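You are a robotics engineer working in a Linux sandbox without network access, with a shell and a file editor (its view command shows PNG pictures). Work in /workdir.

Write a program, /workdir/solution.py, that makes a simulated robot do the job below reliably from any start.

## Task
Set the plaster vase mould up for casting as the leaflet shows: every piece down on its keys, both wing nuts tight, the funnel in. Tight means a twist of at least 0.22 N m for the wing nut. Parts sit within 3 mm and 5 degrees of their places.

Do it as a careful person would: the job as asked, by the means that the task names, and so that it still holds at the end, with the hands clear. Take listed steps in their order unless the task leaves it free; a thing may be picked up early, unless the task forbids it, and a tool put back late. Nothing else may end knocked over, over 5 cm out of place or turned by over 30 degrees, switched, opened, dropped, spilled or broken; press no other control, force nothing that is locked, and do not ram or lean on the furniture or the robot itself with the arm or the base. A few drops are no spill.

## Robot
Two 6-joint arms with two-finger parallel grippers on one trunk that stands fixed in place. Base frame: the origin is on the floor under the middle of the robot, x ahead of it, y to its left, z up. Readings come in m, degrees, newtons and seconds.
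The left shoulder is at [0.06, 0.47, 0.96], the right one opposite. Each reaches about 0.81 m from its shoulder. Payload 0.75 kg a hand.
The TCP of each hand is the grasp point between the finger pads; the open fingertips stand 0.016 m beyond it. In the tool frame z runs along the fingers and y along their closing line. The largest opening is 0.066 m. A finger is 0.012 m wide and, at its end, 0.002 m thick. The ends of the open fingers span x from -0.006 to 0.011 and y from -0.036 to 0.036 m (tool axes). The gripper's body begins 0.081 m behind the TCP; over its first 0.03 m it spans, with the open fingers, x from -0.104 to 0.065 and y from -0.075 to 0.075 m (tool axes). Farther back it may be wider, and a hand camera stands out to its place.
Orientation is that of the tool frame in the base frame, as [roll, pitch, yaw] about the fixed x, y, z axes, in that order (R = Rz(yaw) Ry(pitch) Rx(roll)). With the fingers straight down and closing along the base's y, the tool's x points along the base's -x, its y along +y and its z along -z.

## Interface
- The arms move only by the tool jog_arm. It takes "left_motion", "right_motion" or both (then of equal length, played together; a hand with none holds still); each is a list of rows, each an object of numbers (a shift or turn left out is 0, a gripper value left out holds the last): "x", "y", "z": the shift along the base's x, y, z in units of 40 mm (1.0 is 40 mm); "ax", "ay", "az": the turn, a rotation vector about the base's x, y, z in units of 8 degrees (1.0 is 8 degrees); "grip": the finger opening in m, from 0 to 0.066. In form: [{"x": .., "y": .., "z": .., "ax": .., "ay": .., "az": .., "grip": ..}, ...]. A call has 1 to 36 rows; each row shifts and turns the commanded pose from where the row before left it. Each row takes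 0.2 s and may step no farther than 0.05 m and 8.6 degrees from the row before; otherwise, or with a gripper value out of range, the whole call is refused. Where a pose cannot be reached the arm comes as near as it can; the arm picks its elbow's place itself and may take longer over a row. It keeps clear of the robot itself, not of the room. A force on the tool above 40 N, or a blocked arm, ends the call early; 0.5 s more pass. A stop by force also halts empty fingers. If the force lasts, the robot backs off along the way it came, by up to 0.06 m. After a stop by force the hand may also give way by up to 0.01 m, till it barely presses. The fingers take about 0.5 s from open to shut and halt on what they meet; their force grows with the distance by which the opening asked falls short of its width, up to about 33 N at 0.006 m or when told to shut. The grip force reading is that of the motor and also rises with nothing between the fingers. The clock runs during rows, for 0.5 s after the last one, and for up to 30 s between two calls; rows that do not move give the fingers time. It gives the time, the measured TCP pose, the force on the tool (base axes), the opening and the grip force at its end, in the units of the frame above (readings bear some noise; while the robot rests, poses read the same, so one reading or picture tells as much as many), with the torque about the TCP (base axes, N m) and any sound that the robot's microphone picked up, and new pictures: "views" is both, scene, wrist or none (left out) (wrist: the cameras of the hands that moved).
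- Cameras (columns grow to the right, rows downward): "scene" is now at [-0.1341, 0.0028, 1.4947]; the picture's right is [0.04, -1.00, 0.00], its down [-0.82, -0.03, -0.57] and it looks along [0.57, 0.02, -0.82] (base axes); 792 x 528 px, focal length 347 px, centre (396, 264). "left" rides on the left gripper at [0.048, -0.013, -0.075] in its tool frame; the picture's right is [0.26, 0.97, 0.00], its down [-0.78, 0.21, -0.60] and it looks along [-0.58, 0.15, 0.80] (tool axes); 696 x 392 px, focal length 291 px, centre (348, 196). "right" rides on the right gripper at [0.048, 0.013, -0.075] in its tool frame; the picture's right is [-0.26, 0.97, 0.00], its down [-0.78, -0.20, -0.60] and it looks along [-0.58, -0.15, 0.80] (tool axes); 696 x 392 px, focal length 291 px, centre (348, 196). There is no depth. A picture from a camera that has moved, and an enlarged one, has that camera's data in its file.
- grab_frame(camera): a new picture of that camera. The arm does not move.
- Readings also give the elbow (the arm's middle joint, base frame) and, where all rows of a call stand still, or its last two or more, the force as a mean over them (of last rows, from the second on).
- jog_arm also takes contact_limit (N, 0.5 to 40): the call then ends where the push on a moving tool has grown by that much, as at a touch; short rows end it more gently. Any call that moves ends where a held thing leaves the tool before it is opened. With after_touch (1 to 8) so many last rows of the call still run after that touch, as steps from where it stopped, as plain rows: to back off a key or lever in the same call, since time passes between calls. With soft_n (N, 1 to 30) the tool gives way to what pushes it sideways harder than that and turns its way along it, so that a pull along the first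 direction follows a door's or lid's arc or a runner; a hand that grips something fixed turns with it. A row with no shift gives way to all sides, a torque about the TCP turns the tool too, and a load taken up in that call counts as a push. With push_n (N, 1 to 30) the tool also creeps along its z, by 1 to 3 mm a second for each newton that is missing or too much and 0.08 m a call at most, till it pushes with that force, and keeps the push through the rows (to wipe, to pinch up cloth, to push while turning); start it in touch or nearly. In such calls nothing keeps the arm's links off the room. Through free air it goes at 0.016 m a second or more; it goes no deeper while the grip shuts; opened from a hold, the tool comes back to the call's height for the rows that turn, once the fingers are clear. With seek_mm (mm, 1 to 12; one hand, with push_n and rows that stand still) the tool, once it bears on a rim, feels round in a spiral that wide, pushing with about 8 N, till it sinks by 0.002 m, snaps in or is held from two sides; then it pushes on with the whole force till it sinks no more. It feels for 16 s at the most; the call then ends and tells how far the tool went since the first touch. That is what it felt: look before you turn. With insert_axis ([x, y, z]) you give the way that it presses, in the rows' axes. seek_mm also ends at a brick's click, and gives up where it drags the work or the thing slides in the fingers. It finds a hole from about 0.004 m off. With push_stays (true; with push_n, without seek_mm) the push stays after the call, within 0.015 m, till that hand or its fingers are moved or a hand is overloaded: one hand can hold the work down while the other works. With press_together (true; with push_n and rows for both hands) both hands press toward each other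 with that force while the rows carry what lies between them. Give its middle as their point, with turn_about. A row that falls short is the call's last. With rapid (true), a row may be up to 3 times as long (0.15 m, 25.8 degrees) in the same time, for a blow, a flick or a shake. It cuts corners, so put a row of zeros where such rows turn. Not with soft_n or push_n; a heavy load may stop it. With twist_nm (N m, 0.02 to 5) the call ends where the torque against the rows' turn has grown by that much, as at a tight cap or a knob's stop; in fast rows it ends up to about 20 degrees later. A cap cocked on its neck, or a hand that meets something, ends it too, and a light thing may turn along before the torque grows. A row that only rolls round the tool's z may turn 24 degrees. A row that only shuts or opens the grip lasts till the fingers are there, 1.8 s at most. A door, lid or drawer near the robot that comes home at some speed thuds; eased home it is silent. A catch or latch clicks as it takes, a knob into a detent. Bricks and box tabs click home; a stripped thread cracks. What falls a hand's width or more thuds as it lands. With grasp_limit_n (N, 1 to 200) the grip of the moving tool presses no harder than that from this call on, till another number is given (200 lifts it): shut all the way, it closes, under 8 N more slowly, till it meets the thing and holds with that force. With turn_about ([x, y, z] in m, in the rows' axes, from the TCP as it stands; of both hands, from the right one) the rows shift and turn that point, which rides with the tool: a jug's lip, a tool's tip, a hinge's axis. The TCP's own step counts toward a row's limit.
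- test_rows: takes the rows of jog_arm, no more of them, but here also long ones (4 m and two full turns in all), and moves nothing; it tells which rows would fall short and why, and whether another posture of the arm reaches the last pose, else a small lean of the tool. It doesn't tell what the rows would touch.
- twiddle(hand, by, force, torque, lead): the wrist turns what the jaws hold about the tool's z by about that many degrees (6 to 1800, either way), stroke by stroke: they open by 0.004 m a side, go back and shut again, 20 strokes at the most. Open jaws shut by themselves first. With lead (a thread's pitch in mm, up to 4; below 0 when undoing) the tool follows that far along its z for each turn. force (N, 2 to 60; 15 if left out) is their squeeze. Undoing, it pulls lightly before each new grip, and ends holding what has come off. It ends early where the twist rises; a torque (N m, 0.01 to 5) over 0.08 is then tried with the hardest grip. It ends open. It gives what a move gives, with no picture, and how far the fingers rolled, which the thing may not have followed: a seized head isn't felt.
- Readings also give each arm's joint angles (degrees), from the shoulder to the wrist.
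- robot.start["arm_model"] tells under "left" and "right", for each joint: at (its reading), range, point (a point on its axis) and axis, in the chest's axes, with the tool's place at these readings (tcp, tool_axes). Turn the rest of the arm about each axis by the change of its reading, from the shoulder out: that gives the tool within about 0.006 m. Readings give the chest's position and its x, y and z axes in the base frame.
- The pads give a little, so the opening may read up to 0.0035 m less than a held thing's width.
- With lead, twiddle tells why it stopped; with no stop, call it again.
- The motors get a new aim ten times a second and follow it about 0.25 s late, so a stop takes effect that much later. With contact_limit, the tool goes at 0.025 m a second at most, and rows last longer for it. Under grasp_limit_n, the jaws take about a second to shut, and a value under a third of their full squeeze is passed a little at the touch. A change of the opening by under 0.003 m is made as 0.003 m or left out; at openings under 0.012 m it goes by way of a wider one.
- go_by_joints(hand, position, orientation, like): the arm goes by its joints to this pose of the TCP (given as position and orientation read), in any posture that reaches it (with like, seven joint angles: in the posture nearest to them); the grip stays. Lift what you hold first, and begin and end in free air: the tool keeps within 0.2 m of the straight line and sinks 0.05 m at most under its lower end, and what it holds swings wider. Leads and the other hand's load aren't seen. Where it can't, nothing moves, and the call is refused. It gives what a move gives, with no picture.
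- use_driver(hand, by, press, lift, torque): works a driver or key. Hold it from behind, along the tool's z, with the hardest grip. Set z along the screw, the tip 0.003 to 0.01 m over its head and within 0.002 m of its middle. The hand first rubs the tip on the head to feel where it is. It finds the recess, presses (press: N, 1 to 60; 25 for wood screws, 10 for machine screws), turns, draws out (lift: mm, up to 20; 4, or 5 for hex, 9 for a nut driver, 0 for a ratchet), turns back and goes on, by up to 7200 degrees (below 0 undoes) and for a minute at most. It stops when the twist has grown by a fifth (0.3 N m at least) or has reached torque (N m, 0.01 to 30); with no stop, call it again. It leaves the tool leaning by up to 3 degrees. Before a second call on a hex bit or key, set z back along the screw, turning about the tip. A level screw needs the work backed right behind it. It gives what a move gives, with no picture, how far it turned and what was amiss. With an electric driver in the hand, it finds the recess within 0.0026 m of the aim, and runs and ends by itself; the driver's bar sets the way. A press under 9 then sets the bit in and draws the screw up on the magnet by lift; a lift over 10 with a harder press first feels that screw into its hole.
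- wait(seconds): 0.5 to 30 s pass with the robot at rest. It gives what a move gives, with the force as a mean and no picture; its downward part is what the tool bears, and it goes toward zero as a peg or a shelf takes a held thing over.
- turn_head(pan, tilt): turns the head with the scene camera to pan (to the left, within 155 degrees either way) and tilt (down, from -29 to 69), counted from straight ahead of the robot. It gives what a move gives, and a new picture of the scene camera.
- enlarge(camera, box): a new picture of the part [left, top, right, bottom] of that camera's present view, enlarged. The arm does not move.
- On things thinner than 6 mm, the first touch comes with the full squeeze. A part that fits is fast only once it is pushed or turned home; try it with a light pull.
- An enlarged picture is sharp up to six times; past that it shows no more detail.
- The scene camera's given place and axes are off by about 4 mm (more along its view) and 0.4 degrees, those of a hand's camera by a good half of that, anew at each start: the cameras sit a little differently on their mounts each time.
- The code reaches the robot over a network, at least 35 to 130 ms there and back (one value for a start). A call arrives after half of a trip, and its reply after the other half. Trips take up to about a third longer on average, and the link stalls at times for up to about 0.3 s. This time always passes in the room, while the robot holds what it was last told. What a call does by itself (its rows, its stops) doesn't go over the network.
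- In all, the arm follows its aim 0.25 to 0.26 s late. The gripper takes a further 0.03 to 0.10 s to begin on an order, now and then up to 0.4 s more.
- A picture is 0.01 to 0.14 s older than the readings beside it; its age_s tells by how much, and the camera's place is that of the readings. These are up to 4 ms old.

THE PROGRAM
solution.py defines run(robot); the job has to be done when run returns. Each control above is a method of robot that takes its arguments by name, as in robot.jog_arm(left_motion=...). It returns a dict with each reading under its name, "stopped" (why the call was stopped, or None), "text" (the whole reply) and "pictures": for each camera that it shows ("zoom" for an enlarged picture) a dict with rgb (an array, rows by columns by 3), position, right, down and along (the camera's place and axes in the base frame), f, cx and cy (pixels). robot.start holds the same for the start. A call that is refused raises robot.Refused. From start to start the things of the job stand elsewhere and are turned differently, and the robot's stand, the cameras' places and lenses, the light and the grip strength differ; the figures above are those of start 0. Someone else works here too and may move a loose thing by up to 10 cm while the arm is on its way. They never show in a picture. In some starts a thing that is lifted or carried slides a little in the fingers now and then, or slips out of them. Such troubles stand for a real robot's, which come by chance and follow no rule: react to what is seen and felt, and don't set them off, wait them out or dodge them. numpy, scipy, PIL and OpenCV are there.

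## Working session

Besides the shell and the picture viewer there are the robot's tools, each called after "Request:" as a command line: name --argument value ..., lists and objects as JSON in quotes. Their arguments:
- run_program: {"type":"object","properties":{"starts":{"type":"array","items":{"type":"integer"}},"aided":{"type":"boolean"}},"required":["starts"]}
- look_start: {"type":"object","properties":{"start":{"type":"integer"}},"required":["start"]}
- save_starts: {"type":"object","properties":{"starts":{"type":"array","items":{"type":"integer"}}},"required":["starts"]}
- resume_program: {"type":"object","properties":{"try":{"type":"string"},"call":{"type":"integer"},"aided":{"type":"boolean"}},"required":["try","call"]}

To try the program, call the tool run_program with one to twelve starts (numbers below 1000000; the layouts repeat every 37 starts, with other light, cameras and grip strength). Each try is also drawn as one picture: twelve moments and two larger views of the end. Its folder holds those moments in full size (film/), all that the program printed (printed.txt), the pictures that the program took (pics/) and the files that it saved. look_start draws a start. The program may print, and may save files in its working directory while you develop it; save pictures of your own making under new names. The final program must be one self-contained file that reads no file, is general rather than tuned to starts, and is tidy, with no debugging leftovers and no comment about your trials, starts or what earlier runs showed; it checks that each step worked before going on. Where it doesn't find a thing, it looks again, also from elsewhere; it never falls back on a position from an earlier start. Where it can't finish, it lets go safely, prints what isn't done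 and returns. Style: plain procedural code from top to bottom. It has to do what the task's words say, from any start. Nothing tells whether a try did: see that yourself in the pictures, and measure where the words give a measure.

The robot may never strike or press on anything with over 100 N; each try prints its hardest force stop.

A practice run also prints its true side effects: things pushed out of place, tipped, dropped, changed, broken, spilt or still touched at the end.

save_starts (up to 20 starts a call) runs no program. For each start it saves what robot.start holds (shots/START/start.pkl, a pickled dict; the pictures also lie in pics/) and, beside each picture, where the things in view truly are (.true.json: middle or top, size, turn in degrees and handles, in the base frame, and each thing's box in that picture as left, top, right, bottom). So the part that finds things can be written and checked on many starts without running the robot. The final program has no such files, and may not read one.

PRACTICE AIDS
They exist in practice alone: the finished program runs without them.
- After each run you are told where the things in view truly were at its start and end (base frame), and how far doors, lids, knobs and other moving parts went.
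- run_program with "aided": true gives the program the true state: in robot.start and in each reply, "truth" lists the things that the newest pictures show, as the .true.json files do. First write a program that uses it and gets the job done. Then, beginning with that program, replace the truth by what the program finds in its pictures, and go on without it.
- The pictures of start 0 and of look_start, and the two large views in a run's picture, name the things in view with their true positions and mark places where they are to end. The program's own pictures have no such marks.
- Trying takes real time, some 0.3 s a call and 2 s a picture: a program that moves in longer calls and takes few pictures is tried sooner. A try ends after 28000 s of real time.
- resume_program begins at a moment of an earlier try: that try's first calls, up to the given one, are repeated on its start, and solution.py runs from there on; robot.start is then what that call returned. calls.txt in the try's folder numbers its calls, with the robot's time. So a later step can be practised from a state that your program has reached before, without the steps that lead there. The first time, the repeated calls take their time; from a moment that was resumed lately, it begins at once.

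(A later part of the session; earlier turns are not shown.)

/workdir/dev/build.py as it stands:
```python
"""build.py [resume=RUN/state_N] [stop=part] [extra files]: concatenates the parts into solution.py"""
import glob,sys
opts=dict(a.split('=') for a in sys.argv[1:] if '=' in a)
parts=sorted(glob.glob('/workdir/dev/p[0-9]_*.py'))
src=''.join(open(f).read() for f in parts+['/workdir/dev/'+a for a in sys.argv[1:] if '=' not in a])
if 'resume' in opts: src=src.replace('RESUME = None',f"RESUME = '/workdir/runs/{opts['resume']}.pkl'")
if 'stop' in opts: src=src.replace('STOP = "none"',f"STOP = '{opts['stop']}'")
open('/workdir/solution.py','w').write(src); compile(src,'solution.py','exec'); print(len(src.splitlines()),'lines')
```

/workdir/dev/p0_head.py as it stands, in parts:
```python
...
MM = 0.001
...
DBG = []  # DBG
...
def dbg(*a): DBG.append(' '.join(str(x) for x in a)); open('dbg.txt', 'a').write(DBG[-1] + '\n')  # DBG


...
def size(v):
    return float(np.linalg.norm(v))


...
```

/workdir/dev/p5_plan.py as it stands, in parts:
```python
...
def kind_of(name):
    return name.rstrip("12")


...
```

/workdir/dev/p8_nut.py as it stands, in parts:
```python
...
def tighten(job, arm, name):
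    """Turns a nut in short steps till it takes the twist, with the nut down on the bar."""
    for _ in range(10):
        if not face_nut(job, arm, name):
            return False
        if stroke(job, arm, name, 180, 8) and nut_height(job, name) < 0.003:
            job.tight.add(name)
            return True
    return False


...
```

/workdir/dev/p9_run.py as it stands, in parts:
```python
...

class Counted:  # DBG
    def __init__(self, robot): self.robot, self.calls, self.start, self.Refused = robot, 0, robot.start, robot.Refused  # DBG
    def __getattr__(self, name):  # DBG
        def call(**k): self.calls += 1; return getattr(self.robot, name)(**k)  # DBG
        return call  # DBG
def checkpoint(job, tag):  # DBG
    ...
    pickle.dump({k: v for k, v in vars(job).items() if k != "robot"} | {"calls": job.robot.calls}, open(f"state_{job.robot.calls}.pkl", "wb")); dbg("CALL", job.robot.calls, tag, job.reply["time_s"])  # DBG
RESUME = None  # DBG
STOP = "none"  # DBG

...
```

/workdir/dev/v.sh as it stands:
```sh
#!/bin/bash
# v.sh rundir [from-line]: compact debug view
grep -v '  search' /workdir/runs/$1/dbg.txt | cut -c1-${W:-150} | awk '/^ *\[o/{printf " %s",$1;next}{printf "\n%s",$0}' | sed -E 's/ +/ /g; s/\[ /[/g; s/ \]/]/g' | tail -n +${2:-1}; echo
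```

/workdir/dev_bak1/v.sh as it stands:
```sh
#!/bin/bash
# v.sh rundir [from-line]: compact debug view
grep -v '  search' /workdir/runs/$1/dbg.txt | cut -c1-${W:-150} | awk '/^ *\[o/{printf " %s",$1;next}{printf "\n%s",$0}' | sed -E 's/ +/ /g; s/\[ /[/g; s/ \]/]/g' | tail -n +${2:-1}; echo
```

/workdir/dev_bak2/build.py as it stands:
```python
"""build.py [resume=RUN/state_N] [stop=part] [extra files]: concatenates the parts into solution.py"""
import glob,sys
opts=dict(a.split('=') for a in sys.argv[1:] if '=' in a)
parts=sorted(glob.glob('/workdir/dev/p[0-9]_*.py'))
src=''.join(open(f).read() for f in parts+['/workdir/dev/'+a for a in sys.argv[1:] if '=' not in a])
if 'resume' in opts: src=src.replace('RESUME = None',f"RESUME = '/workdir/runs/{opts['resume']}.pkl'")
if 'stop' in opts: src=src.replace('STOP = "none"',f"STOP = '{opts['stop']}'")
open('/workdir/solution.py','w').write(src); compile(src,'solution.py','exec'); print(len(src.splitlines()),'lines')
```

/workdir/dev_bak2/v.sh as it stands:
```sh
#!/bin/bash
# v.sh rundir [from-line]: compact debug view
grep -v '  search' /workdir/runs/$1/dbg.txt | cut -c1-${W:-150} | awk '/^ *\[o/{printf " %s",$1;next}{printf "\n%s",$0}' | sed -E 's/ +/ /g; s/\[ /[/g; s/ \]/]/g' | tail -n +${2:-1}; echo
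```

View /workdir/runs/020_start10/film.png

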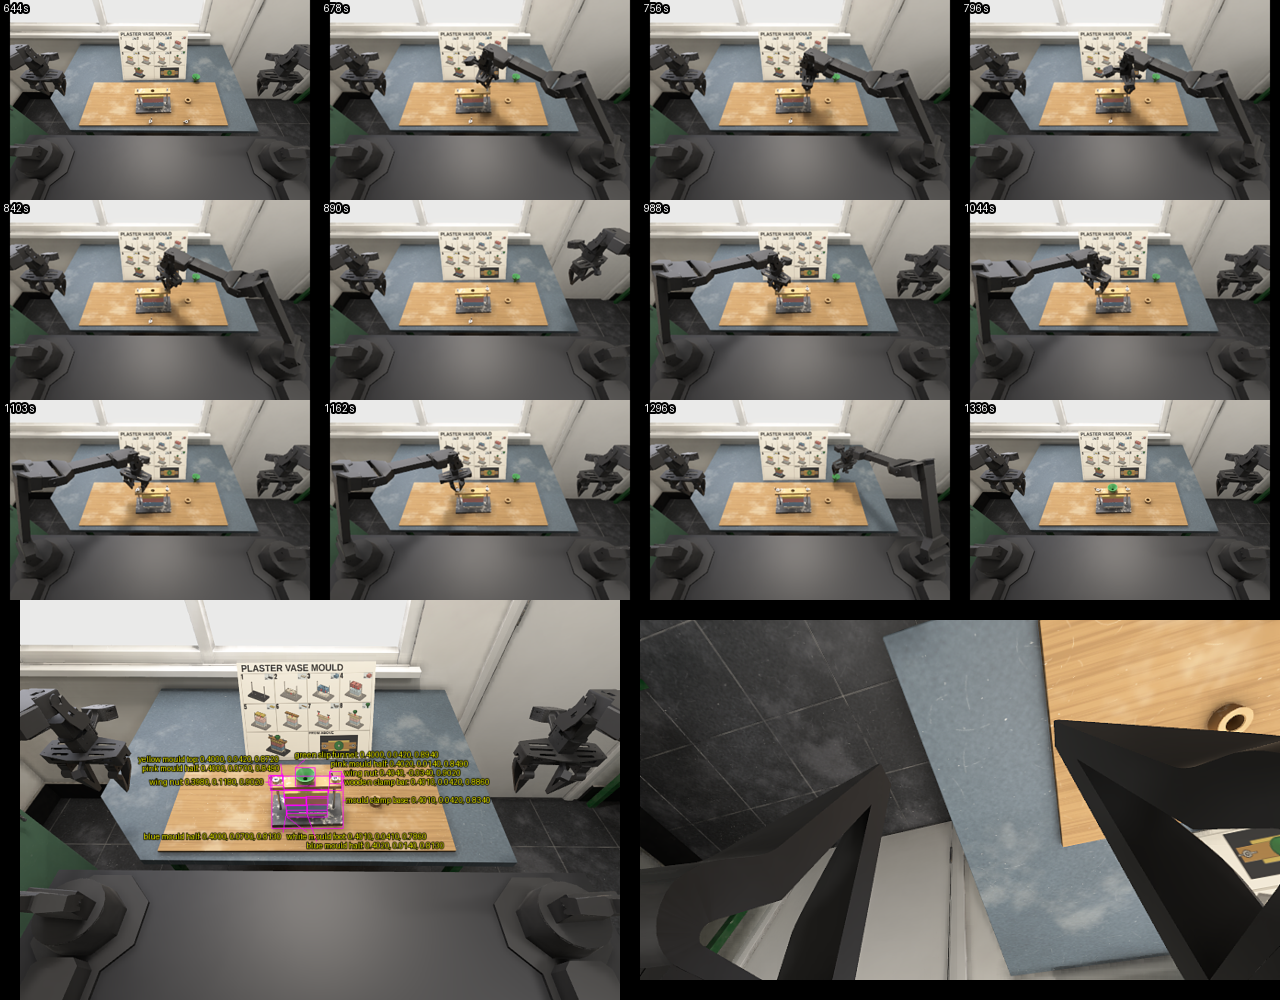

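```bash
cd /workdir/dev; python3 - <<'EOF'
import json
t=json.load(open('/workdir/shots/0/pics/000_scene.true.json'))['things']; print(t[1]); print([x['name'] for x in t])
def sub(f,old,new):
    s=open(f).read(); assert s.count(old)==1,(f,old[:60],s.count(old)); open(f,'w').write(s.replace(old,new))
sub('p9_run.py','''        def call(**k): self.calls += 1; return getattr(self.robot, name)(**k)  # DBG
''','''        def call(**k):  # DBG
            self.calls += 1; r = getattr(self.robot, name)(**k)  # DBG
            if name == "enlarge": self.truths = self.truths[-3:] + [r.get("truth", [])]  # DBG
            return r  # DBG
''')
sub('p9_run.py','class Counted:  # DBG\n','class Counted:  # DBG\n    truths = []  # DBG\n')
sub('p9_run.py','RESUME = None  # DBG\n','''    for t in {str(t["centre"]): t for ts in job.robot.truths[-1:] for t in ts}.values():  # DBG
        kind = {'mould clamp base':'base','white mould foot':'foot','blue mould half':'blue','pink mould half':'pink','yellow mould top':'top','wooden clamp bar':'bar','green slip funnel':'funnel','wing nut':'nut'}.get(t["name"])  # DBG
        if kind:  # DBG
            true = np.r_[t["centre"][:2], t["foot_top_z"][0]]; off = min([T[:3, 3] - true for n, T in job.poses.items() if kind_of(n) == kind] or [np.ones(3)], key=size)  # DBG
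            if size(off) > 0.007 or abs(off[2]) > 0.002: dbg("  TRUTH", kind, t["centre"], t["foot_top_z"], t["yaw"], "belief off", (off / MM).round())  # DBG
RESUME = None  # DBG
''')
sub('p8_nut.py','''            job.tight.add(name)
''','''            job.tight.add(name)
            if name == "nut1" and not hasattr(job, "again"): job.again = job.tight.discard("nut2")  # DBG
''')
EOF
python3 build.py
```

```text
{'name': 'white mould foot', 'centre': [0.39, 0.28, 0.772], 'size': [0.112, 0.056, 0.024], 'yaw': -90.0, 'tilt': 0, 'foot_top_z': [0.76, 0.783], 'box': [273, 244, 321, 266]}
['mould clamp base', 'white mould foot', 'blue mould half', 'blue mould half', 'pink mould half', 'pink mould half', 'yellow mould top', 'wooden clamp bar', 'green slip funnel', 'wing nut', 'wing nut', 'mould ware board', 'mould leaflet']
1743 lines
```

Request:
run_program --starts '[0,1,2,3,4,5,6,7,8,9,10,11]' --aided true

```text
start 0: the program ran to its end; ended at 1451 s after 845 calls; force stops 0; side effects: none; picture: runs/021_start0/film.png
truly, at the start (base frame, m): mould clamp base middle [0.53, 0.08, 0.834], turned -90.0 degrees; white mould foot middle [0.39, 0.28, 0.772], turned -90.0 degrees; blue mould half middle [0.49, 0.26, 0.781], turned -90.0 degrees; blue mould half middle [0.59, 0.36, 0.781], turned 0.0 degrees; pink mould half middle [0.59, 0.26, 0.781], turned 90.0 degrees; pink mould half middle [0.49, 0.36, 0.781], turned 0.0 degrees; yellow mould top middle [0.377, -0.235, 0.768], turned -159.0 degrees; wooden clamp bar middle [0.336, 0.045, 0.766], turned -101.0 degrees; green slip funnel middle [0.578, -0.129, 0.786], turned -4.0 degrees; wing nut middle [0.598, -0.072, 0.77], turned 29.0 degrees; wing nut middle [0.337, -0.111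, 0.77], turned -37.0 degrees; mould ware board middle [0.49, 0.08, 0.763], turned -90.0 degrees; mould leaflet middle [0.759, 0.063, 0.883], turned -90.0 degrees
truly, at the end (base frame, m): mould clamp base middle [0.399, 0.108, 0.834], turned -94.0 degrees; white mould foot middle [0.399, 0.108, 0.786], turned 86.0 degrees; blue mould half middle [0.397, 0.079, 0.813], turned -94.0 degrees; blue mould half middle [0.402, 0.136, 0.813], turned 86.0 degrees; pink mould half middle [0.397, 0.079, 0.849], turned -93.0 degrees; pink mould half middle [0.401, 0.136, 0.849], turned 86.0 degrees; yellow mould top middle [0.4, 0.107, 0.872], turned 86.0 degrees; wooden clamp bar middle [0.399, 0.108, 0.886], turned -94.0 degrees; green slip funnel middle [0.4, 0.108, 0.894], turned 5.0 degrees; wing nut middle [0.395, 0.032, 0.902], turned 152.0 degrees; wing nut middle [0.404, 0.184, 0.902], turned -68.0 degrees
The mould is set up.
setbacks 0 rounds 19 t 1451.1

start 1: the program ran to its end; ended at 1768 s after 1084 calls; force stops 0; side effects: none; picture: runs/021_start1/film.png
truly, at the start (base frame, m): mould clamp base middle [0.526, 0.091, 0.834], turned -90.0 degrees; white mould foot middle [0.342, 0.229, 0.772], turned -64.0 degrees; blue mould half middle [0.485, 0.27, 0.781], turned -90.0 degrees; blue mould half middle [0.584, 0.371, 0.781], turned 0.0 degrees; pink mould half middle [0.585, 0.271, 0.781], turned 90.0 degrees; pink mould half middle [0.484, 0.37, 0.781], turned 0.0 degrees; yellow mould top middle [0.585, -0.206, 0.768], turned -3.0 degrees; wooden clamp bar middle [0.334, 0.017, 0.766], turned -98.0 degrees; green slip funnel middle [0.597, -0.062, 0.786], turned -77.0 degrees; wing nut middle [0.427, -0.095, 0.77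], turned 151.0 degrees; wing nut middle [0.473, -0.211, 0.77], turned -8.0 degrees; mould ware board middle [0.486, 0.09, 0.763], turned -90.0 degrees
truly, at the end (base frame, m): mould clamp base middle [0.437, 0.111, 0.834], turned -114.0 degrees; white mould foot middle [0.437, 0.111, 0.786], turned -114.0 degrees; blue mould half middle [0.426, 0.085, 0.813], turned -113.0 degrees; blue mould half middle [0.448, 0.137, 0.813], turned 66.0 degrees; pink mould half middle [0.426, 0.084, 0.849], turned -113.0 degrees; pink mould half middle [0.448, 0.136, 0.849], turned 66.0 degrees; yellow mould top middle [0.437, 0.111, 0.872], turned 66.0 degrees; wooden clamp bar middle [0.437, 0.11, 0.886], turned 66.0 degrees; green slip funnel middle [0.437, 0.111, 0.894], turned -22.0 degrees; wing nut middle [0.407, 0.041, 0.902], turned -175.0 degrees; wing nut middle [0.468, 0.18, 0.902], turned 96.0 degrees
The mould is set up.
setbacks 4 rounds 24 t 1767.4

start 2: the program ran to its end; ended at 2746 s after 1938 calls; force stops 0; side effects: none; picture: runs/021_start2/film.png
truly, at the start (base frame, m): mould clamp base middle [0.53, 0.08, 0.834], turned -90.0 degrees; white mould foot middle [0.367, 0.248, 0.772], turned 87.0 degrees; blue mould half middle [0.49, 0.26, 0.781], turned -90.0 degrees; blue mould half middle [0.59, 0.36, 0.781], turned 0.0 degrees; pink mould half middle [0.59, 0.26, 0.781], turned 90.0 degrees; pink mould half middle [0.49, 0.36, 0.781], turned 0.0 degrees; yellow mould top middle [0.636, -0.18, 0.768], turned -178.0 degrees; wooden clamp bar middle [0.39, 0.08, 0.766], turned -90.0 degrees; green slip funnel middle [0.432, -0.143, 0.786], turned 60.0 degrees; wing nut middle [0.541, -0.215, 0.77], turned 87.0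 degrees; wing nut middle [0.441, -0.209, 0.77], turned -148.0 degrees; mould ware board middle [0.49, 0.08, 0.763], turned -90.0 degrees
truly, at the end (base frame, m): mould clamp base middle [0.413, 0.043, 0.834], turned -89.0 degrees; white mould foot middle [0.413, 0.043, 0.786], turned 90.0 degrees; blue mould half middle [0.414, 0.015, 0.813], turned -89.0 degrees; blue mould half middle [0.414, 0.072, 0.813], turned 90.0 degrees; pink mould half middle [0.415, 0.016, 0.849], turned -89.0 degrees; pink mould half middle [0.414, 0.072, 0.849], turned 90.0 degrees; yellow mould top middle [0.415, 0.043, 0.872], turned -90.0 degrees; wooden clamp bar middle [0.413, 0.044, 0.886], turned -89.0 degrees; green slip funnel middle [0.456, -0.124, 0.786], turned 49.0 degrees; wing nut middle [0.414, -0.033, 0.902], turned -40.0 degrees; wing nut middle [0.412, 0.119, 0.902], turned -53.0 degrees
Not done: funnel.
setbacks 12 rounds 28 t 2745.4

start 3: the program ran to its end; ended at 416 s after 244 calls; force stops 0; side effects: none; picture: runs/021_start3/film.png
truly, at the start (base frame, m): mould clamp base middle [0.469, -0.032, 0.834], turned -15.0 degrees; white mould foot middle [0.324, 0.138, 0.772], turned -90.0 degrees; blue mould half middle [0.424, 0.118, 0.781], turned -90.0 degrees; blue mould half middle [0.523, 0.219, 0.781], turned 0.0 degrees; pink mould half middle [0.524, 0.119, 0.781], turned 90.0 degrees; pink mould half middle [0.423, 0.219, 0.781], turned 0.0 degrees; yellow mould top middle [0.521, -0.359, 0.768], turned 134.0 degrees; wooden clamp bar middle [0.325, -0.062, 0.766], turned -90.0 degrees; green slip funnel middle [0.339, -0.393, 0.786], turned -174.0 degrees; wing nut middle [0.28, -0.357, 0.77], turned -107.0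 degrees; wing nut middle [0.414, -0.359, 0.77], turned -105.0 degrees; mould ware board middle [0.425, -0.061, 0.763], turned -90.0 degrees; mould leaflet middle [0.737, -0.021, 0.883], turned -90.0 degrees
truly, at the end (base frame, m): mould clamp base middle [0.456, -0.011, 0.834], turned -2.0 degrees; white mould foot middle [0.503, 0.297, 0.772], turned 1.0 degrees; blue mould half middle [0.324, 0.256, 0.781], turned 0.0 degrees; blue mould half middle [0.523, 0.219, 0.781], turned 0.0 degrees; pink mould half middle [0.546, 0.137, 0.781], turned 91.0 degrees; pink mould half middle [0.423, 0.219, 0.781], turned 0.0 degrees; yellow mould top middle [0.521, -0.359, 0.768], turned 134.0 degrees; wooden clamp bar middle [0.304, -0.161, 0.766], turned -89.0 degrees; green slip funnel middle [0.34, -0.393, 0.786], turned -174.0 degrees; wing nut middle [0.421, 0.297, 0.77], turned -90.0 degrees; wing nut middle [0.414, -0.358, 0.77], turned -105.0 degrees
Not done: foot, blue1, blue2, pink1, pink2, top, bar, nut1, nut2, funnel.
setbacks 12 rounds 19 t 389.0

start 4: the program ran to its end; ended at 3098 s after 1498 calls; force stops 1, the hardest at 46 N; side effects: none; picture: runs/021_start4/film.png
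truly, at the start (base frame, m): mould clamp base middle [0.53, 0.08, 0.834], turned -90.0 degrees; white mould foot middle [0.39, 0.28, 0.772], turned -90.0 degrees; blue mould half middle [0.49, 0.26, 0.781], turned -90.0 degrees; blue mould half middle [0.59, 0.36, 0.781], turned 0.0 degrees; pink mould half middle [0.59, 0.26, 0.781], turned 90.0 degrees; pink mould half middle [0.49, 0.36, 0.781], turned 0.0 degrees; yellow mould top middle [0.59, -0.12, 0.768], turned -90.0 degrees; wooden clamp bar middle [0.39, 0.08, 0.766], turned -90.0 degrees; green slip funnel middle [0.32, 0.044, 0.776], turned 51.0 degrees; wing nut middle [0.379, -0.166, 0.77], turned -27.0 degrees; wing nut middle [0.444, -0.227, 0.77], turned -22.0 degrees; mould ware board middle [0.49, 0.08, 0.763], turned -90.0 degrees
truly, at the end (base frame, m): mould clamp base middle [0.433, 0.107, 0.834], turned -121.0 degrees; white mould foot middle [0.433, 0.107, 0.786], turned -122.0 degrees; blue mould half middle [0.417, 0.084, 0.813], turned -121.0 degrees; blue mould half middle [0.447, 0.132, 0.813], turned 58.0 degrees; pink mould half middle [0.417, 0.084, 0.849], turned -120.0 degrees; pink mould half middle [0.447, 0.132, 0.849], turned 58.0 degrees; yellow mould top middle [0.432, 0.109, 0.872], turned -121.0 degrees; wooden clamp bar middle [0.432, 0.107, 0.886], turned -121.0 degrees; green slip funnel middle [0.375, -0.223, 0.777], turned 19.0 degrees; wing nut middle [0.394, 0.042, 0.904], turned -53.0 degrees; wing nut middle [0.473, 0.172, 0.903], turned 92.0 degrees
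Not done: nut2, nut1, funnel.
setbacks 12 rounds 29 t 3097.9

start 5: the program ran to its end; ended at 2364 s after 1618 calls; force stops 0; side effects: none; picture: runs/021_start5/film.png
truly, at the start (base frame, m): mould clamp base middle [0.434, 0.064, 0.834], turned -90.0 degrees; white mould foot middle [0.307, 0.375, 0.772], turned 85.0 degrees; blue mould half middle [0.428, 0.26, 0.781], turned -90.0 degrees; blue mould half middle [0.527, 0.36, 0.781], turned 0.0 degrees; pink mould half middle [0.528, 0.261, 0.781], turned 90.0 degrees; pink mould half middle [0.427, 0.36, 0.781], turned 0.0 degrees; yellow mould top middle [0.441, -0.217, 0.768], turned 172.0 degrees; wooden clamp bar middle [0.298, 0.108, 0.766], turned -95.0 degrees; green slip funnel middle [0.426, -0.087, 0.786], turned 31.0 degrees; wing nut middle [0.523, -0.074, 0.77], turned 145.0 degrees; wing nut middle [0.337, -0.057, 0.77], turned 149.0 degrees; mould ware board middle [0.428, 0.08, 0.763], turned -90.0 degrees
truly, at the end (base frame, m): mould clamp base middle [0.386, 0.109, 0.834], turned -91.0 degrees; white mould foot middle [0.386, 0.109, 0.786], turned 88.0 degrees; blue mould half middle [0.386, 0.082, 0.813], turned -91.0 degrees; blue mould half middle [0.388, 0.138, 0.813], turned 89.0 degrees; pink mould half middle [0.387, 0.082, 0.849], turned -91.0 degrees; pink mould half middle [0.389, 0.138, 0.849], turned 89.0 degrees; yellow mould top middle [0.388, 0.11, 0.872], turned -91.0 degrees; wooden clamp bar middle [0.386, 0.109, 0.886], turned -91.0 degrees; green slip funnel middle [0.437, -0.085, 0.786], turned 26.0 degrees; wing nut middle [0.387, 0.185, 0.902], turned -23.0 degrees; wing nut middle [0.385, 0.033, 0.902], turned 24.0 degrees
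Not done: funnel.
setbacks 12 rounds 28 t 2364.0

start 6: the program ran to its end; ended at 950 s after 499 calls; force stops 0; side effects: md low1 on the floor; picture: runs/021_start6/film.png
truly, at the start (base frame, m): mould clamp base middle [0.515, 0.108, 0.834], turned -90.0 degrees; white mould foot middle [0.335, 0.276, 0.772], turned -62.0 degrees; blue mould half middle [0.476, 0.289, 0.781], turned -90.0 degrees; blue mould half middle [0.577, 0.388, 0.781], turned 0.0 degrees; pink mould half middle [0.576, 0.288, 0.781], turned 90.0 degrees; pink mould half middle [0.477, 0.389, 0.781], turned 0.0 degrees; yellow mould top middle [0.558, -0.194, 0.768], turned 13.0 degrees; wooden clamp bar middle [0.422, -0.097, 0.766], turned 87.0 degrees; green slip funnel middle [0.317, -0.085, 0.786], turned 75.0 degrees; wing nut middle [0.343, -0.198, 0.77], turned -158.0 degrees; wing nut middle [0.372, 0.017, 0.77], turned 108.0 degrees; mould ware board middle [0.475, 0.109, 0.763], turned -90.0 degrees; mould leaflet middle [0.779, 0.169, 0.883], turned -92.0 degrees
truly, at the end (base frame, m): mould clamp base middle [0.404, 0.095, 0.834], turned -86.0 degrees; white mould foot middle [0.405, 0.095, 0.786], turned -86.0 degrees; blue mould half middle [0.408, 0.067, 0.813], turned -88.0 degrees; pink mould half middle [0.576, 0.288, 0.781], turned 90.0 degrees; pink mould half middle [0.477, 0.388, 0.781], turned 0.0 degrees; yellow mould top middle [0.558, -0.194, 0.768], turned 13.0 degrees; wooden clamp bar middle [0.416, -0.13, 0.766], turned 90.0 degrees; green slip funnel middle [0.317, -0.086, 0.786], turned 75.0 degrees; wing nut middle [0.343, 0.45, 0.77], turned -91.0 degrees; wing nut middle [0.378, 0.368, 0.77], turned 134.0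 degrees
Not done: blue2, pink1, pink2, top, bar, nut1, nut2, funnel.
setbacks 12 rounds 20 t 949.7

start 7: the program ran to its end; ended at 2052 s after 1077 calls; force stops 0; side effects: none; picture: runs/021_start7/film.png
truly, at the start (base frame, m): mould clamp base middle [0.475, -0.056, 0.834], turned -90.0 degrees; white mould foot middle [0.328, 0.191, 0.772], turned 89.0 degrees; blue mould half middle [0.434, 0.123, 0.781], turned -90.0 degrees; blue mould half middle [0.534, 0.224, 0.781], turned 0.0 degrees; pink mould half middle [0.534, 0.124, 0.781], turned 90.0 degrees; pink mould half middle [0.434, 0.223, 0.781], turned 0.0 degrees; yellow mould top middle [0.56, -0.336, 0.768], turned 86.0 degrees; wooden clamp bar middle [0.335, -0.033, 0.766], turned 121.0 degrees; green slip funnel middle [0.446, -0.316, 0.786], turned -14.0 degrees; wing nut middle [0.572, -0.162, 0.77], turned 129.0 degrees; wing nut middle [0.569, -0.091, 0.77], turned -157.0 degrees; mould ware board middle [0.435, -0.057, 0.763], turned -90.0 degrees; mould leaflet middle [0.72, -0.057, 0.883], turned -93.0 degrees
truly, at the end (base frame, m): mould clamp base middle [0.475, -0.056, 0.834], turned -90.0 degrees; white mould foot middle [0.328, 0.191, 0.772], turned 89.0 degrees; blue mould half middle [0.434, 0.304, 0.781], turned -90.0 degrees; blue mould half middle [0.534, 0.224, 0.781], turned 0.0 degrees; pink mould half middle [0.534, 0.124, 0.781], turned 90.0 degrees; pink mould half middle [0.434, 0.224, 0.781], turned 0.0 degrees; yellow mould top middle [0.561, -0.336, 0.768], turned 86.0 degrees; wooden clamp bar middle [0.336, -0.212, 0.766], turned 90.0 degrees; green slip funnel middle [0.446, -0.315, 0.786], turned -14.0 degrees; wing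 nut middle [0.494, -0.216, 0.77], turned 90.0 degrees; wing nut middle [0.569, -0.091, 0.77], turned -157.0 degrees
Not done: foot, blue1, blue2, pink1, pink2, top, bar, nut1, nut2, funnel.
setbacks 0 rounds 40 t 2051.8

start 8: the program ran to its end; ended at 2168 s after 1469 calls; force stops 0; side effects: none; picture: runs/021_start8/film.png
truly, at the start (base frame, m): mould clamp base middle [0.478, 0.008, 0.834], turned 96.0 degrees; white mould foot middle [0.358, 0.321, 0.772], turned 158.0 degrees; blue mould half middle [0.485, 0.201, 0.781], turned -91.0 degrees; blue mould half middle [0.587, 0.299, 0.781], turned -1.0 degrees; pink mould half middle [0.585, 0.199, 0.781], turned 89.0 degrees; pink mould half middle [0.487, 0.301, 0.781], turned -1.0 degrees; yellow mould top middle [0.576, -0.181, 0.768], turned -91.0 degrees; wooden clamp bar middle [0.357, 0.104, 0.766], turned -95.0 degrees; green slip funnel middle [0.411, -0.147, 0.786], turned 34.0 degrees; wing nut middle [0.322, -0.236, 0.77], turned 120.0 degrees; wing nut middle [0.495, -0.251, 0.77], turned -13.0 degrees; mould ware board middle [0.48, 0.021, 0.763], turned -91.0 degrees
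truly, at the end (base frame, m): mould clamp base middle [0.393, 0.049, 0.834], turned 101.0 degrees; white mould foot middle [0.394, 0.049, 0.786], turned 101.0 degrees; blue mould half middle [0.4, 0.022, 0.813], turned -79.0 degrees; blue mould half middle [0.389, 0.077, 0.813], turned 102.0 degrees; pink mould half middle [0.401, 0.023, 0.849], turned -79.0 degrees; pink mould half middle [0.39, 0.078, 0.849], turned 101.0 degrees; yellow mould top middle [0.396, 0.051, 0.872], turned -79.0 degrees; wooden clamp bar middle [0.393, 0.049, 0.891], turned -78.0 degrees; green slip funnel middle [0.416, -0.151, 0.777], turned -23.0 degrees; wing nut middle [0.374, 0.105, 0.911], turned 79.0 degrees; wing nut middle [0.408, -0.025, 0.901], turned 47.0 degrees
Not done: nut1, funnel.
setbacks 12 rounds 29 t 2168.3

start 9: the program ran to its end; ended at 1384 s after 781 calls; force stops 0; side effects: none; picture: runs/021_start9/film.png
truly, at the start (base frame, m): mould clamp base middle [0.48, -0.07, 0.834], turned -90.0 degrees; white mould foot middle [0.322, 0.141, 0.772], turned 101.0 degrees; blue mould half middle [0.44, 0.11, 0.781], turned -90.0 degrees; blue mould half middle [0.54, 0.21, 0.781], turned 0.0 degrees; pink mould half middle [0.54, 0.11, 0.781], turned 90.0 degrees; pink mould half middle [0.44, 0.21, 0.781], turned 0.0 degrees; yellow mould top middle [0.342, -0.393, 0.768], turned -172.0 degrees; wooden clamp bar middle [0.328, -0.058, 0.766], turned -56.0 degrees; green slip funnel middle [0.453, -0.394, 0.786], turned -163.0 degrees; wing nut middle [0.296, -0.321, 0.77], turned -41.0 degrees; wing nut middle [0.385, -0.213, 0.77], turned -164.0 degrees; mould ware board middle [0.44, -0.07, 0.763], turned -90.0 degrees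; mould leaflet middle [0.737, -0.03, 0.883], turned -94.0 degrees
truly, at the end (base frame, m): mould clamp base middle [0.392, 0.032, 0.834], turned -85.0 degrees; white mould foot middle [0.393, 0.031, 0.786], turned -86.0 degrees; blue mould half middle [0.392, 0.06, 0.813], turned 94.0 degrees; blue mould half middle [0.396, 0.004, 0.813], turned -86.0 degrees; pink mould half middle [0.391, 0.06, 0.849], turned 95.0 degrees; pink mould half middle [0.395, 0.004, 0.849], turned -85.0 degrees; yellow mould top middle [0.394, 0.033, 0.872], turned -86.0 degrees; wooden clamp bar middle [0.377, 0.031, 0.886], turned -97.0 degrees; green slip funnel middle [0.453, -0.394, 0.786], turned -163.0 degrees; wing nut middle [0.296, -0.321, 0.77], turned -41.0 degrees; wing nut middle [0.301, 0.169, 0.77], turned -90.0 degrees
Not done: bar, nut1, nut2, funnel.
setbacks 12 rounds 25 t 1383.6

start 10: the program ran to its end; ended at 1331 s after 838 calls; force stops 0; side effects: none; picture: runs/021_start10/film.png
truly, at the start (base frame, m): mould clamp base middle [0.471, 0.04, 0.834], turned -90.0 degrees; white mould foot middle [0.286, 0.264, 0.772], turned 78.0 degrees; blue mould half middle [0.429, 0.219, 0.781], turned -90.0 degrees; blue mould half middle [0.529, 0.32, 0.781], turned 0.0 degrees; pink mould half middle [0.529, 0.22, 0.781], turned 90.0 degrees; pink mould half middle [0.429, 0.319, 0.781], turned 0.0 degrees; yellow mould top middle [0.521, -0.258, 0.768], turned -103.0 degrees; wooden clamp bar middle [0.358, 0.055, 0.766], turned 89.0 degrees; green slip funnel middle [0.605, -0.228, 0.776], turned 18.0 degrees; wing nut middle [0.291, 0.054, 0.77], turned 160.0 degrees; wing nut middle [0.289, -0.138, 0.77], turned 110.0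 degrees; mould ware board middle [0.431, 0.039, 0.763], turned -90.0 degrees; mould leaflet middle [0.715, 0.046, 0.883], turned -88.0 degrees
truly, at the end (base frame, m): mould clamp base middle [0.395, 0.039, 0.834], turned -90.0 degrees; white mould foot middle [0.394, 0.039, 0.786], turned 90.0 degrees; blue mould half middle [0.394, 0.012, 0.813], turned -90.0 degrees; blue mould half middle [0.394, 0.068, 0.813], turned 90.0 degrees; pink mould half middle [0.394, 0.012, 0.849], turned -90.0 degrees; pink mould half middle [0.394, 0.068, 0.849], turned 90.0 degrees; yellow mould top middle [0.394, 0.041, 0.872], turned -90.0 degrees; wooden clamp bar middle [0.395, 0.04, 0.886], turned 90.0 degrees; green slip funnel middle [0.395, 0.04, 0.894], turned 75.0 degrees; wing nut middle [0.394, 0.115, 0.902], turned -118.0 degrees; wing nut middle [0.396, -0.037, 0.902], turned 108.0 degrees
The mould is set up.
setbacks 1 rounds 16 t 1331.3

start 11: the program ran to its end; ended at 1441 s after 847 calls; force stops 0; side effects: none; picture: runs/021_start11/film.png
truly, at the start (base frame, m): mould clamp base middle [0.526, 0.096, 0.834], turned -90.0 degrees; white mould foot middle [0.389, 0.427, 0.772], turned -94.0 degrees; blue mould half middle [0.487, 0.276, 0.781], turned -90.0 degrees; blue mould half middle [0.588, 0.376, 0.781], turned 0.0 degrees; pink mould half middle [0.587, 0.276, 0.781], turned 90.0 degrees; pink mould half middle [0.488, 0.376, 0.781], turned 0.0 degrees; yellow mould top middle [0.349, -0.223, 0.768], turned -66.0 degrees; wooden clamp bar middle [0.386, 0.097, 0.766], turned -90.0 degrees; green slip funnel middle [0.467, -0.077, 0.786], turned 134.0 degrees; wing nut middle [0.538, -0.183, 0.77], turned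 -179.0 degrees; wing nut middle [0.466, -0.215, 0.77], turned 170.0 degrees; mould ware board middle [0.486, 0.096, 0.763], turned -90.0 degrees
truly, at the end (base frame, m): mould clamp base middle [0.394, 0.116, 0.834], turned -94.0 degrees; white mould foot middle [0.394, 0.116, 0.786], turned -95.0 degrees; blue mould half middle [0.392, 0.088, 0.813], turned -94.0 degrees; blue mould half middle [0.397, 0.144, 0.813], turned 85.0 degrees; pink mould half middle [0.393, 0.088, 0.849], turned -94.0 degrees; pink mould half middle [0.398, 0.144, 0.849], turned 86.0 degrees; yellow mould top middle [0.395, 0.116, 0.872], turned -94.0 degrees; wooden clamp bar middle [0.395, 0.116, 0.886], turned -94.0 degrees; green slip funnel middle [0.395, 0.116, 0.894], turned 172.0 degrees; wing nut middle [0.4, 0.191, 0.902], turned 112.0 degrees; wing nut middle [0.389, 0.04, 0.902], turned -70.0 degrees
The mould is set up.
setbacks 1 rounds 19 t 1441.0
```

```bash
cd /workdir/dev; for s in 0 1 10 11; do echo "== $s"; W=200 ./v.sh 021_start$s | grep -E 'SETBACK|FERRY|SLIDE|SOUND|STOPPED|LOST|PUT|TRUTH|gone' | cut -c1-170; done; ls -la --time-style=full-iso ../runs/021_start*/film.png | cut -c35-
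```

```text
== 0
FERRY bar left 0.2 [0.435 0.44] 50.5
FERRY nut1 left 2.6 [0.575 0.439] 99.8
FERRY funnel right 1.0 [0.512 -0.2] 158.7
FERRY nut2 right 2.3 [0.413 0.06] 202.5
FERRY nut2 left 0.4 [0.415 0.38] 263.0
SLIDE [0.4 0.11] 90 313.9
STOPPED 1386.9 stopped in row 2 (left hand): the torque grew by the amount asked; the commanded pose is now the measured one []
== 1
FERRY bar right 0.0 [0.366 -0.173] 50.7
FERRY nut1 right 0.1 [0.344 0.026] 96.1
FERRY nut1 left 0.0 [0.344 -0.014] 146.7
FERRY nut2 right 2.4 [0.363 0.107] 197.9
FERRY nut2 left 0.1 [0.401 0.307] 247.6
SLIDE [0.47 0.11] 50 298.1
 gone base 0.44
SLIDE [0.44 0.11] 64 359.5
 gone base 0.56
STOPPED 538.8 stopped in row 7 (left hand): the held thing left the tool; the commanded pose is now the measured one []
SETBACK 1 blue2 538.8
LOST blue2 [0.4805 0.2685 0.8503] 0.0 538.8 [o045]
STOPPED 676.6 stopped in row 6 (left hand): the held thing left the tool; the commanded pose is now the measured one []
SETBACK 2 pink2 676.6
LOST pink2 [0.4807 0.367 0.8359] 0.0 676.6 [o061]
SETBACK 3 bar 854.5
PUT BACK bar 854.5
STOPPED 866.8 None ['right hand out of reach, approached as far as the arm can: row 17 (row 17: joint 5 at its end (1 is at the shoulder); short by 0.004 m and 2.0 degree
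PUT BACK bar 866.8
STOPPED 868.4 None ['right hand out of reach, approached as far as the arm can: row 5 (row 5: joint 5 at its end (1 is at the shoulder); short by 0.003 m and 4.0 degrees)
PUT BACK bar 868.4
STOPPED 870.0 None ['right hand out of reach, approached as far as the arm can: row 5 (row 5: joint 5 at its end (1 is at the shoulder); short by 0.003 m and 4.0 degrees)
LOST bar [0.3734 -0.1565 1.0047] 0.035 870.0
 gone bar 0.31 [o087]
STOPPED 899.0 stopped in row 7 (right hand): the held thing left the tool; the commanded pose is now the measured one []
SETBACK 4 bar 899.0
LOST bar [0.3779 -0.1528 0.7889] 0.0 899.0 [o090]
 gone base 0.6 [o134]
STOPPED 1707.9 stopped in row 2 (left hand): the torque grew by the amount asked; the commanded pose is now the measured one []
== 10
FERRY bar right 2.5 [0.354 -0.184] 49.5
SLIDE [0.4 0.04] 90 99.9
 gone base 0.69 [o117]
STOPPED 1159.8 stopped in row 2 (left hand): the torque grew by the amount asked; the commanded pose is now the measured one []
SETBACK 1 funnel 1258.1
PUT BACK funnel 1258.1
== 11
FERRY bar left 3.2 [0.553 0.451] 50.2
FERRY nut1 right 0.0 [0.348 -0.026] 103.5
FERRY nut2 right 1.0 [0.389 0.053] 150.1
FERRY nut2 left 0.1 [0.351 0.254] 197.3
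SLIDE [0.4 0.11] 89 243.7
SETBACK 1 blue2 460.5
PUT BACK blue2 460.5
 gone base 0.69 [o097]
STOPPED 1374.0 stopped in row 2 (left hand): the torque grew by the amount asked; the commanded pose is now the measured one []
970-01-01 00:00:00.000000000 +0000 ../runs/021_start0/film.png
970-01-01 00:00:00.000000000 +0000 ../runs/021_start1/film.png
970-01-01 00:00:00.000000000 +0000 ../runs/021_start10/film.png
970-01-01 00:00:00.000000000 +0000 ../runs/021_start11/film.png
970-01-01 00:00:00.000000000 +0000 ../runs/021_start2/film.png
970-01-01 00:00:00.000000000 +0000 ../runs/021_start3/film.png
970-01-01 00:00:00.000000000 +0000 ../runs/021_start4/film.png
970-01-01 00:00:00.000000000 +0000 ../runs/021_start5/film.png
970-01-01 00:00:00.000000000 +0000 ../runs/021_start6/film.png
970-01-01 00:00:00.000000000 +0000 ../runs/021_start7/film.png
970-01-01 00:00:00.000000000 +0000 ../runs/021_start8/film.png
970-01-01 00:00:00.000000000 +0000 ../runs/021_start9/film.png
```

```bash
cd /workdir/dev; cat > ev.sh <<'EOF'
#!/bin/bash
# ev.sh run: events only
W=200 ./v.sh $1 | grep -E "SETBACK|FERRY|SLIDE|SOUND|STOPPED|LOST|PUT|TRUTH|gone${X:+|$X}" | sed -E 's/; the commanded pose is now the measured one \[\]//; s/hand out of reach, approached as far as the arm can//' | cut -c1-${C:-130}
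EOF
chmod +x ev.sh; for s in 3 7 6; do echo "== $s"; ./ev.sh 021_start$s | head -24; done
```

```text
== 3
FERRY blue2 left 0.2 [0.321 0.255] 50.0
FERRY bar right 1.6 [0.305 -0.165] 94.8
FERRY nut1 right 1.0 [0.304 -0.005] 139.2
FERRY nut1 left 0.0 [0.421 0.296] 185.1
SLIDE [0.39 0.02] -135 233.2
 gone base 0.17
FERRY foot left 3.8 [0.501 0.297] 296.5
FERRY pink1 left 0.3 [0.542 0.137] 343.7
SETBACK 1 foot 389.0
SETBACK 2 foot 389.0
SETBACK 3 foot 389.0
SETBACK 4 foot 389.0
SETBACK 5 foot 389.0
SETBACK 6 foot 389.0
SETBACK 7 foot 389.0
SETBACK 8 foot 389.0
SETBACK 9 foot 389.0
SETBACK 10 foot 389.0
SETBACK 11 foot 389.0
SETBACK 12 foot 389.0
== 7
FERRY blue1 left 0.3 [0.432 0.303] 50.3
FERRY bar right 0.0 [0.335 -0.217] 96.8
FERRY nut2 right 2.9 [0.535 -0.236] 145.4
FERRY nut2 right 0.0 [0.515 -0.236] 195.1
FERRY nut2 right 0.5 [0.535 -0.236] 242.0
FERRY nut2 right 0.0 [0.515 -0.236] 289.3
FERRY nut2 right 0.4 [0.495 -0.216] 335.9
FERRY nut2 right 0.4 [0.515 -0.236] 386.7
FERRY nut2 right 0.5 [0.535 -0.236] 438.0
FERRY nut2 right 0.0 [0.515 -0.236] 485.5
FERRY nut2 right 0.5 [0.535 -0.236] 531.7
FERRY nut2 right 0.4 [0.495 -0.216] 577.7
FERRY nut2 right 0.4 [0.515 -0.236] 627.1
FERRY nut2 right 0.4 [0.495 -0.216] 678.5
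FERRY nut2 right 0.4 [0.515 -0.236] 729.0
FERRY nut2 right 0.4 [0.495 -0.216] 780.2
FERRY nut2 right 0.4 [0.515 -0.236] 829.8
FERRY nut2 right 0.4 [0.495 -0.216] 880.9
FERRY nut2 right 0.4 [0.515 -0.236] 930.5
FERRY nut2 right 0.4 [0.495 -0.216] 981.9
FERRY nut2 right 0.4 [0.515 -0.236] 1032.6
FERRY nut2 right 0.4 [0.495 -0.216] 1084.0
FERRY nut2 right 0.4 [0.515 -0.236] 1133.5
FERRY nut2 right 0.4 [0.495 -0.216] 1186.4
== 6
FERRY bar right 3.1 [0.418 -0.127] 49.5
FERRY nut2 left 0.0 [0.38 0.373] 92.7
FERRY nut1 right 0.0 [0.338 0.013] 141.0
FERRY nut1 left 0.0 [0.339 0.153] 191.8
FERRY nut1 left 0.1 [0.34 0.453] 237.6
SLIDE [0.39 0.1] 90 285.7
 gone base 0.57
SETBACK 1 foot 363.4
SETBACK 2 foot 382.5
SETBACK 3 foot 401.6
SETBACK 4 foot 420.7
SETBACK 5 foot 439.8
SETBACK 6 foot 459.0
SETBACK 7 blue2 643.7
PUT BACK blue2 643.7
STOPPED 646.8 None ['left : row 9 (row 9: joint 5 at its end (1 is at the shoulder); short by 0.018 m and 1.0 degrees)']
PUT BACK blue2 646.8
STOPPED 647.8 None ['left : row 2 (row 2: joint 5 at its end (1 is at the shoulder); short by 0.007 m and 0.0 degrees)']
PUT BACK blue2 647.8
STOPPED 649.0 None ['left : row 3 (row 3: joint 5 at its end (1 is at the shoulder); short by 0.022 m and 2.0 degrees)']
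LOST blue2 [0.3733 0.0822 0.9421] 0.0553 649.0
 gone blue2 0.15 [o055] [o056]
 TRUTH blue [0.354, 0.807, 0.022] [-0.005, 0.049] 167.0 belief off [56. -736. 797.]
SETBACK 8 blue2 705.8 [o064] [o065]
```

```bash
cd /workdir/dev; for s in 2 5 9 ; do echo "== $s"; ./ev.sh 021_start$s | head -22; done
```

```text
== 2
 TRUTH blue [0.59, 0.36, 0.781] [0.76, 0.801] 0.0 belief off [-7. 3. -0.]
 TRUTH pink [0.49, 0.36, 0.781] [0.76, 0.801] 0.0 belief off [-7. 3. -0.]
FERRY bar left 0.3 [0.424 0.442] 49.5
 TRUTH blue [0.59, 0.36, 0.781] [0.76, 0.801] 0.0 belief off [-7. 3. -0.]
FERRY nut1 right 1.2 [0.346 0.022] 100.6
 TRUTH blue [0.59, 0.36, 0.781] [0.76, 0.801] 0.0 belief off [-7. 3. -0.]
FERRY nut1 left 0.0 [0.364 0.362] 151.8
 TRUTH blue [0.59, 0.36, 0.781] [0.76, 0.801] 0.0 belief off [-6. 3. -0.]
 TRUTH bar [0.425, 0.435, 0.766] [0.76, 0.772] 0.0 belief off [-6. 3. -2.]
SLIDE [0.4 0.04] 90 199.0
 gone base 0.65
 TRUTH blue [0.59, 0.36, 0.781] [0.76, 0.801] 0.0 belief off [-7. 3. -0.]
 TRUTH blue [0.59, 0.36, 0.781] [0.76, 0.801] 0.0 belief off [-7. 3. -0.]
 TRUTH bar [0.424, 0.435, 0.766] [0.76, 0.772] 0.0 belief off [-5. 3. -2.]
 TRUTH blue [0.59, 0.36, 0.781] [0.76, 0.801] 0.0 belief off [-6. 3. -0.]
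 TRUTH bar [0.424, 0.435, 0.766] [0.76, 0.772] 0.0 belief off [-5. 3. -2.]
 TRUTH bar [0.424, 0.435, 0.766] [0.76, 0.772] 0.0 belief off [-5. 3. -2.]
 TRUTH bar [0.424, 0.435, 0.766] [0.76, 0.772] 0.0 belief off [-5. 3. -2.]
 TRUTH bar [0.424, 0.435, 0.766] [0.76, 0.772] 0.0 belief off [-5. 3. -2.]
 TRUTH bar [0.424, 0.435, 0.766] [0.76, 0.772] 0.0 belief off [-5. 3. -2.]
STOPPED 1300.3 stopped in row 2 (right hand): the torque grew by the amount asked
 TRUTH top [0.415, 0.042, 0.872] [0.864, 0.88] -90.0 belief off [-7. 2. -1.]
== 5
FERRY bar right 0.9 [0.306 -0.205] 51.3
STOPPED 79.4 stopped in row 8 (right hand): the held thing left the tool
SETBACK 1 foot 79.4
LOST bar [0.3069 0.0866 0.8293] 0.0 79.4
 gone bar 0.58
FERRY nut1 right 1.9 [0.345 0.036] 91.3
FERRY nut1 left 1.0 [0.305 0.235] 150.2
FERRY nut2 left 0.3 [0.306 -0.045] 198.3
SLIDE [0.39 0.1] 89 248.7
STOPPED 327.1 stopped in row 6 (left hand): the held thing left the tool
SETBACK 2 foot 327.1
LOST foot [0.3053 0.3712 0.7883] 0.0 327.1
STOPPED 604.9 stopped in row 1 (right hand): the held thing left the tool
SETBACK 3 top 604.9
LOST top [0.4358 -0.219 0.7916] 0.0011 604.9 [o057]
SETBACK 4 nut2 1127.0
 gone base 0.61 [o106]
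 TRUTH pink [0.385, 0.132, 0.849] [0.828, 0.869] 89.0 belief off [-5. -5. -0.]
STOPPED 1383.7 stopped in row 1 (left hand): the torque grew by the amount asked
SETBACK 5 funnel 1497.5
PUT BACK funnel 1497.5
SETBACK 6 funnel 1623.8
== 9
 TRUTH top [0.342, -0.393, 0.768] [0.76, 0.776] -172.0 belief off [7. 3. -0.]
 TRUTH funnel [0.453, -0.394, 0.786] [0.76, 0.812] -163.0 belief off [7. 5. 0.]
FERRY blue1 left 0.2 [0.361 0.274] 47.5
 TRUTH top [0.342, -0.393, 0.768] [0.76, 0.776] -172.0 belief off [7. 3. -0.]
 TRUTH funnel [0.453, -0.394, 0.786] [0.76, 0.812] -163.0 belief off [7. 4. 0.]
FERRY bar right 0.1 [0.546 -0.305] 90.3
 TRUTH top [0.342, -0.393, 0.768] [0.76, 0.776] -171.0 belief off [7. 3. -0.]
 TRUTH bar [0.541, -0.308, 0.766] [0.76, 0.772] -90.0 belief off [7. 5. -2.]
 TRUTH funnel [0.453, -0.394, 0.786] [0.76, 0.812] -163.0 belief off [7. 5. 0.]
FERRY nut2 right 0.3 [0.304 -0.007] 143.6
 TRUTH top [0.342, -0.393, 0.768] [0.76, 0.776] -172.0 belief off [7. 3. -0.]
 TRUTH bar [0.541, -0.308, 0.766] [0.76, 0.772] -90.0 belief off [7. 5. -2.]
 TRUTH funnel [0.453, -0.394, 0.786] [0.76, 0.812] -163.0 belief off [7. 5. 0.]
FERRY foot left 2.6 [0.481 0.295] 191.2
 TRUTH top [0.342, -0.393, 0.768] [0.76, 0.776] -172.0 belief off [7. 3. -0.]
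 TRUTH bar [0.541, -0.308, 0.766] [0.76, 0.772] -90.0 belief off [7. 5. -2.]
 TRUTH funnel [0.453, -0.394, 0.786] [0.76, 0.812] -163.0 belief off [7. 5. 0.]
FERRY pink1 left 3.0 [0.324 -0.107] 235.2
 TRUTH top [0.342, -0.393, 0.768] [0.76, 0.776] -172.0 belief off [7. 3. -0.]
 TRUTH bar [0.541, -0.308, 0.766] [0.76, 0.772] -90.0 belief off [7. 5. -2.]
 TRUTH funnel [0.453, -0.394, 0.786] [0.76, 0.812] -163.0 belief off [7. 5. 0.]
FERRY nut2 left 0.0 [0.302 0.173] 284.6
```

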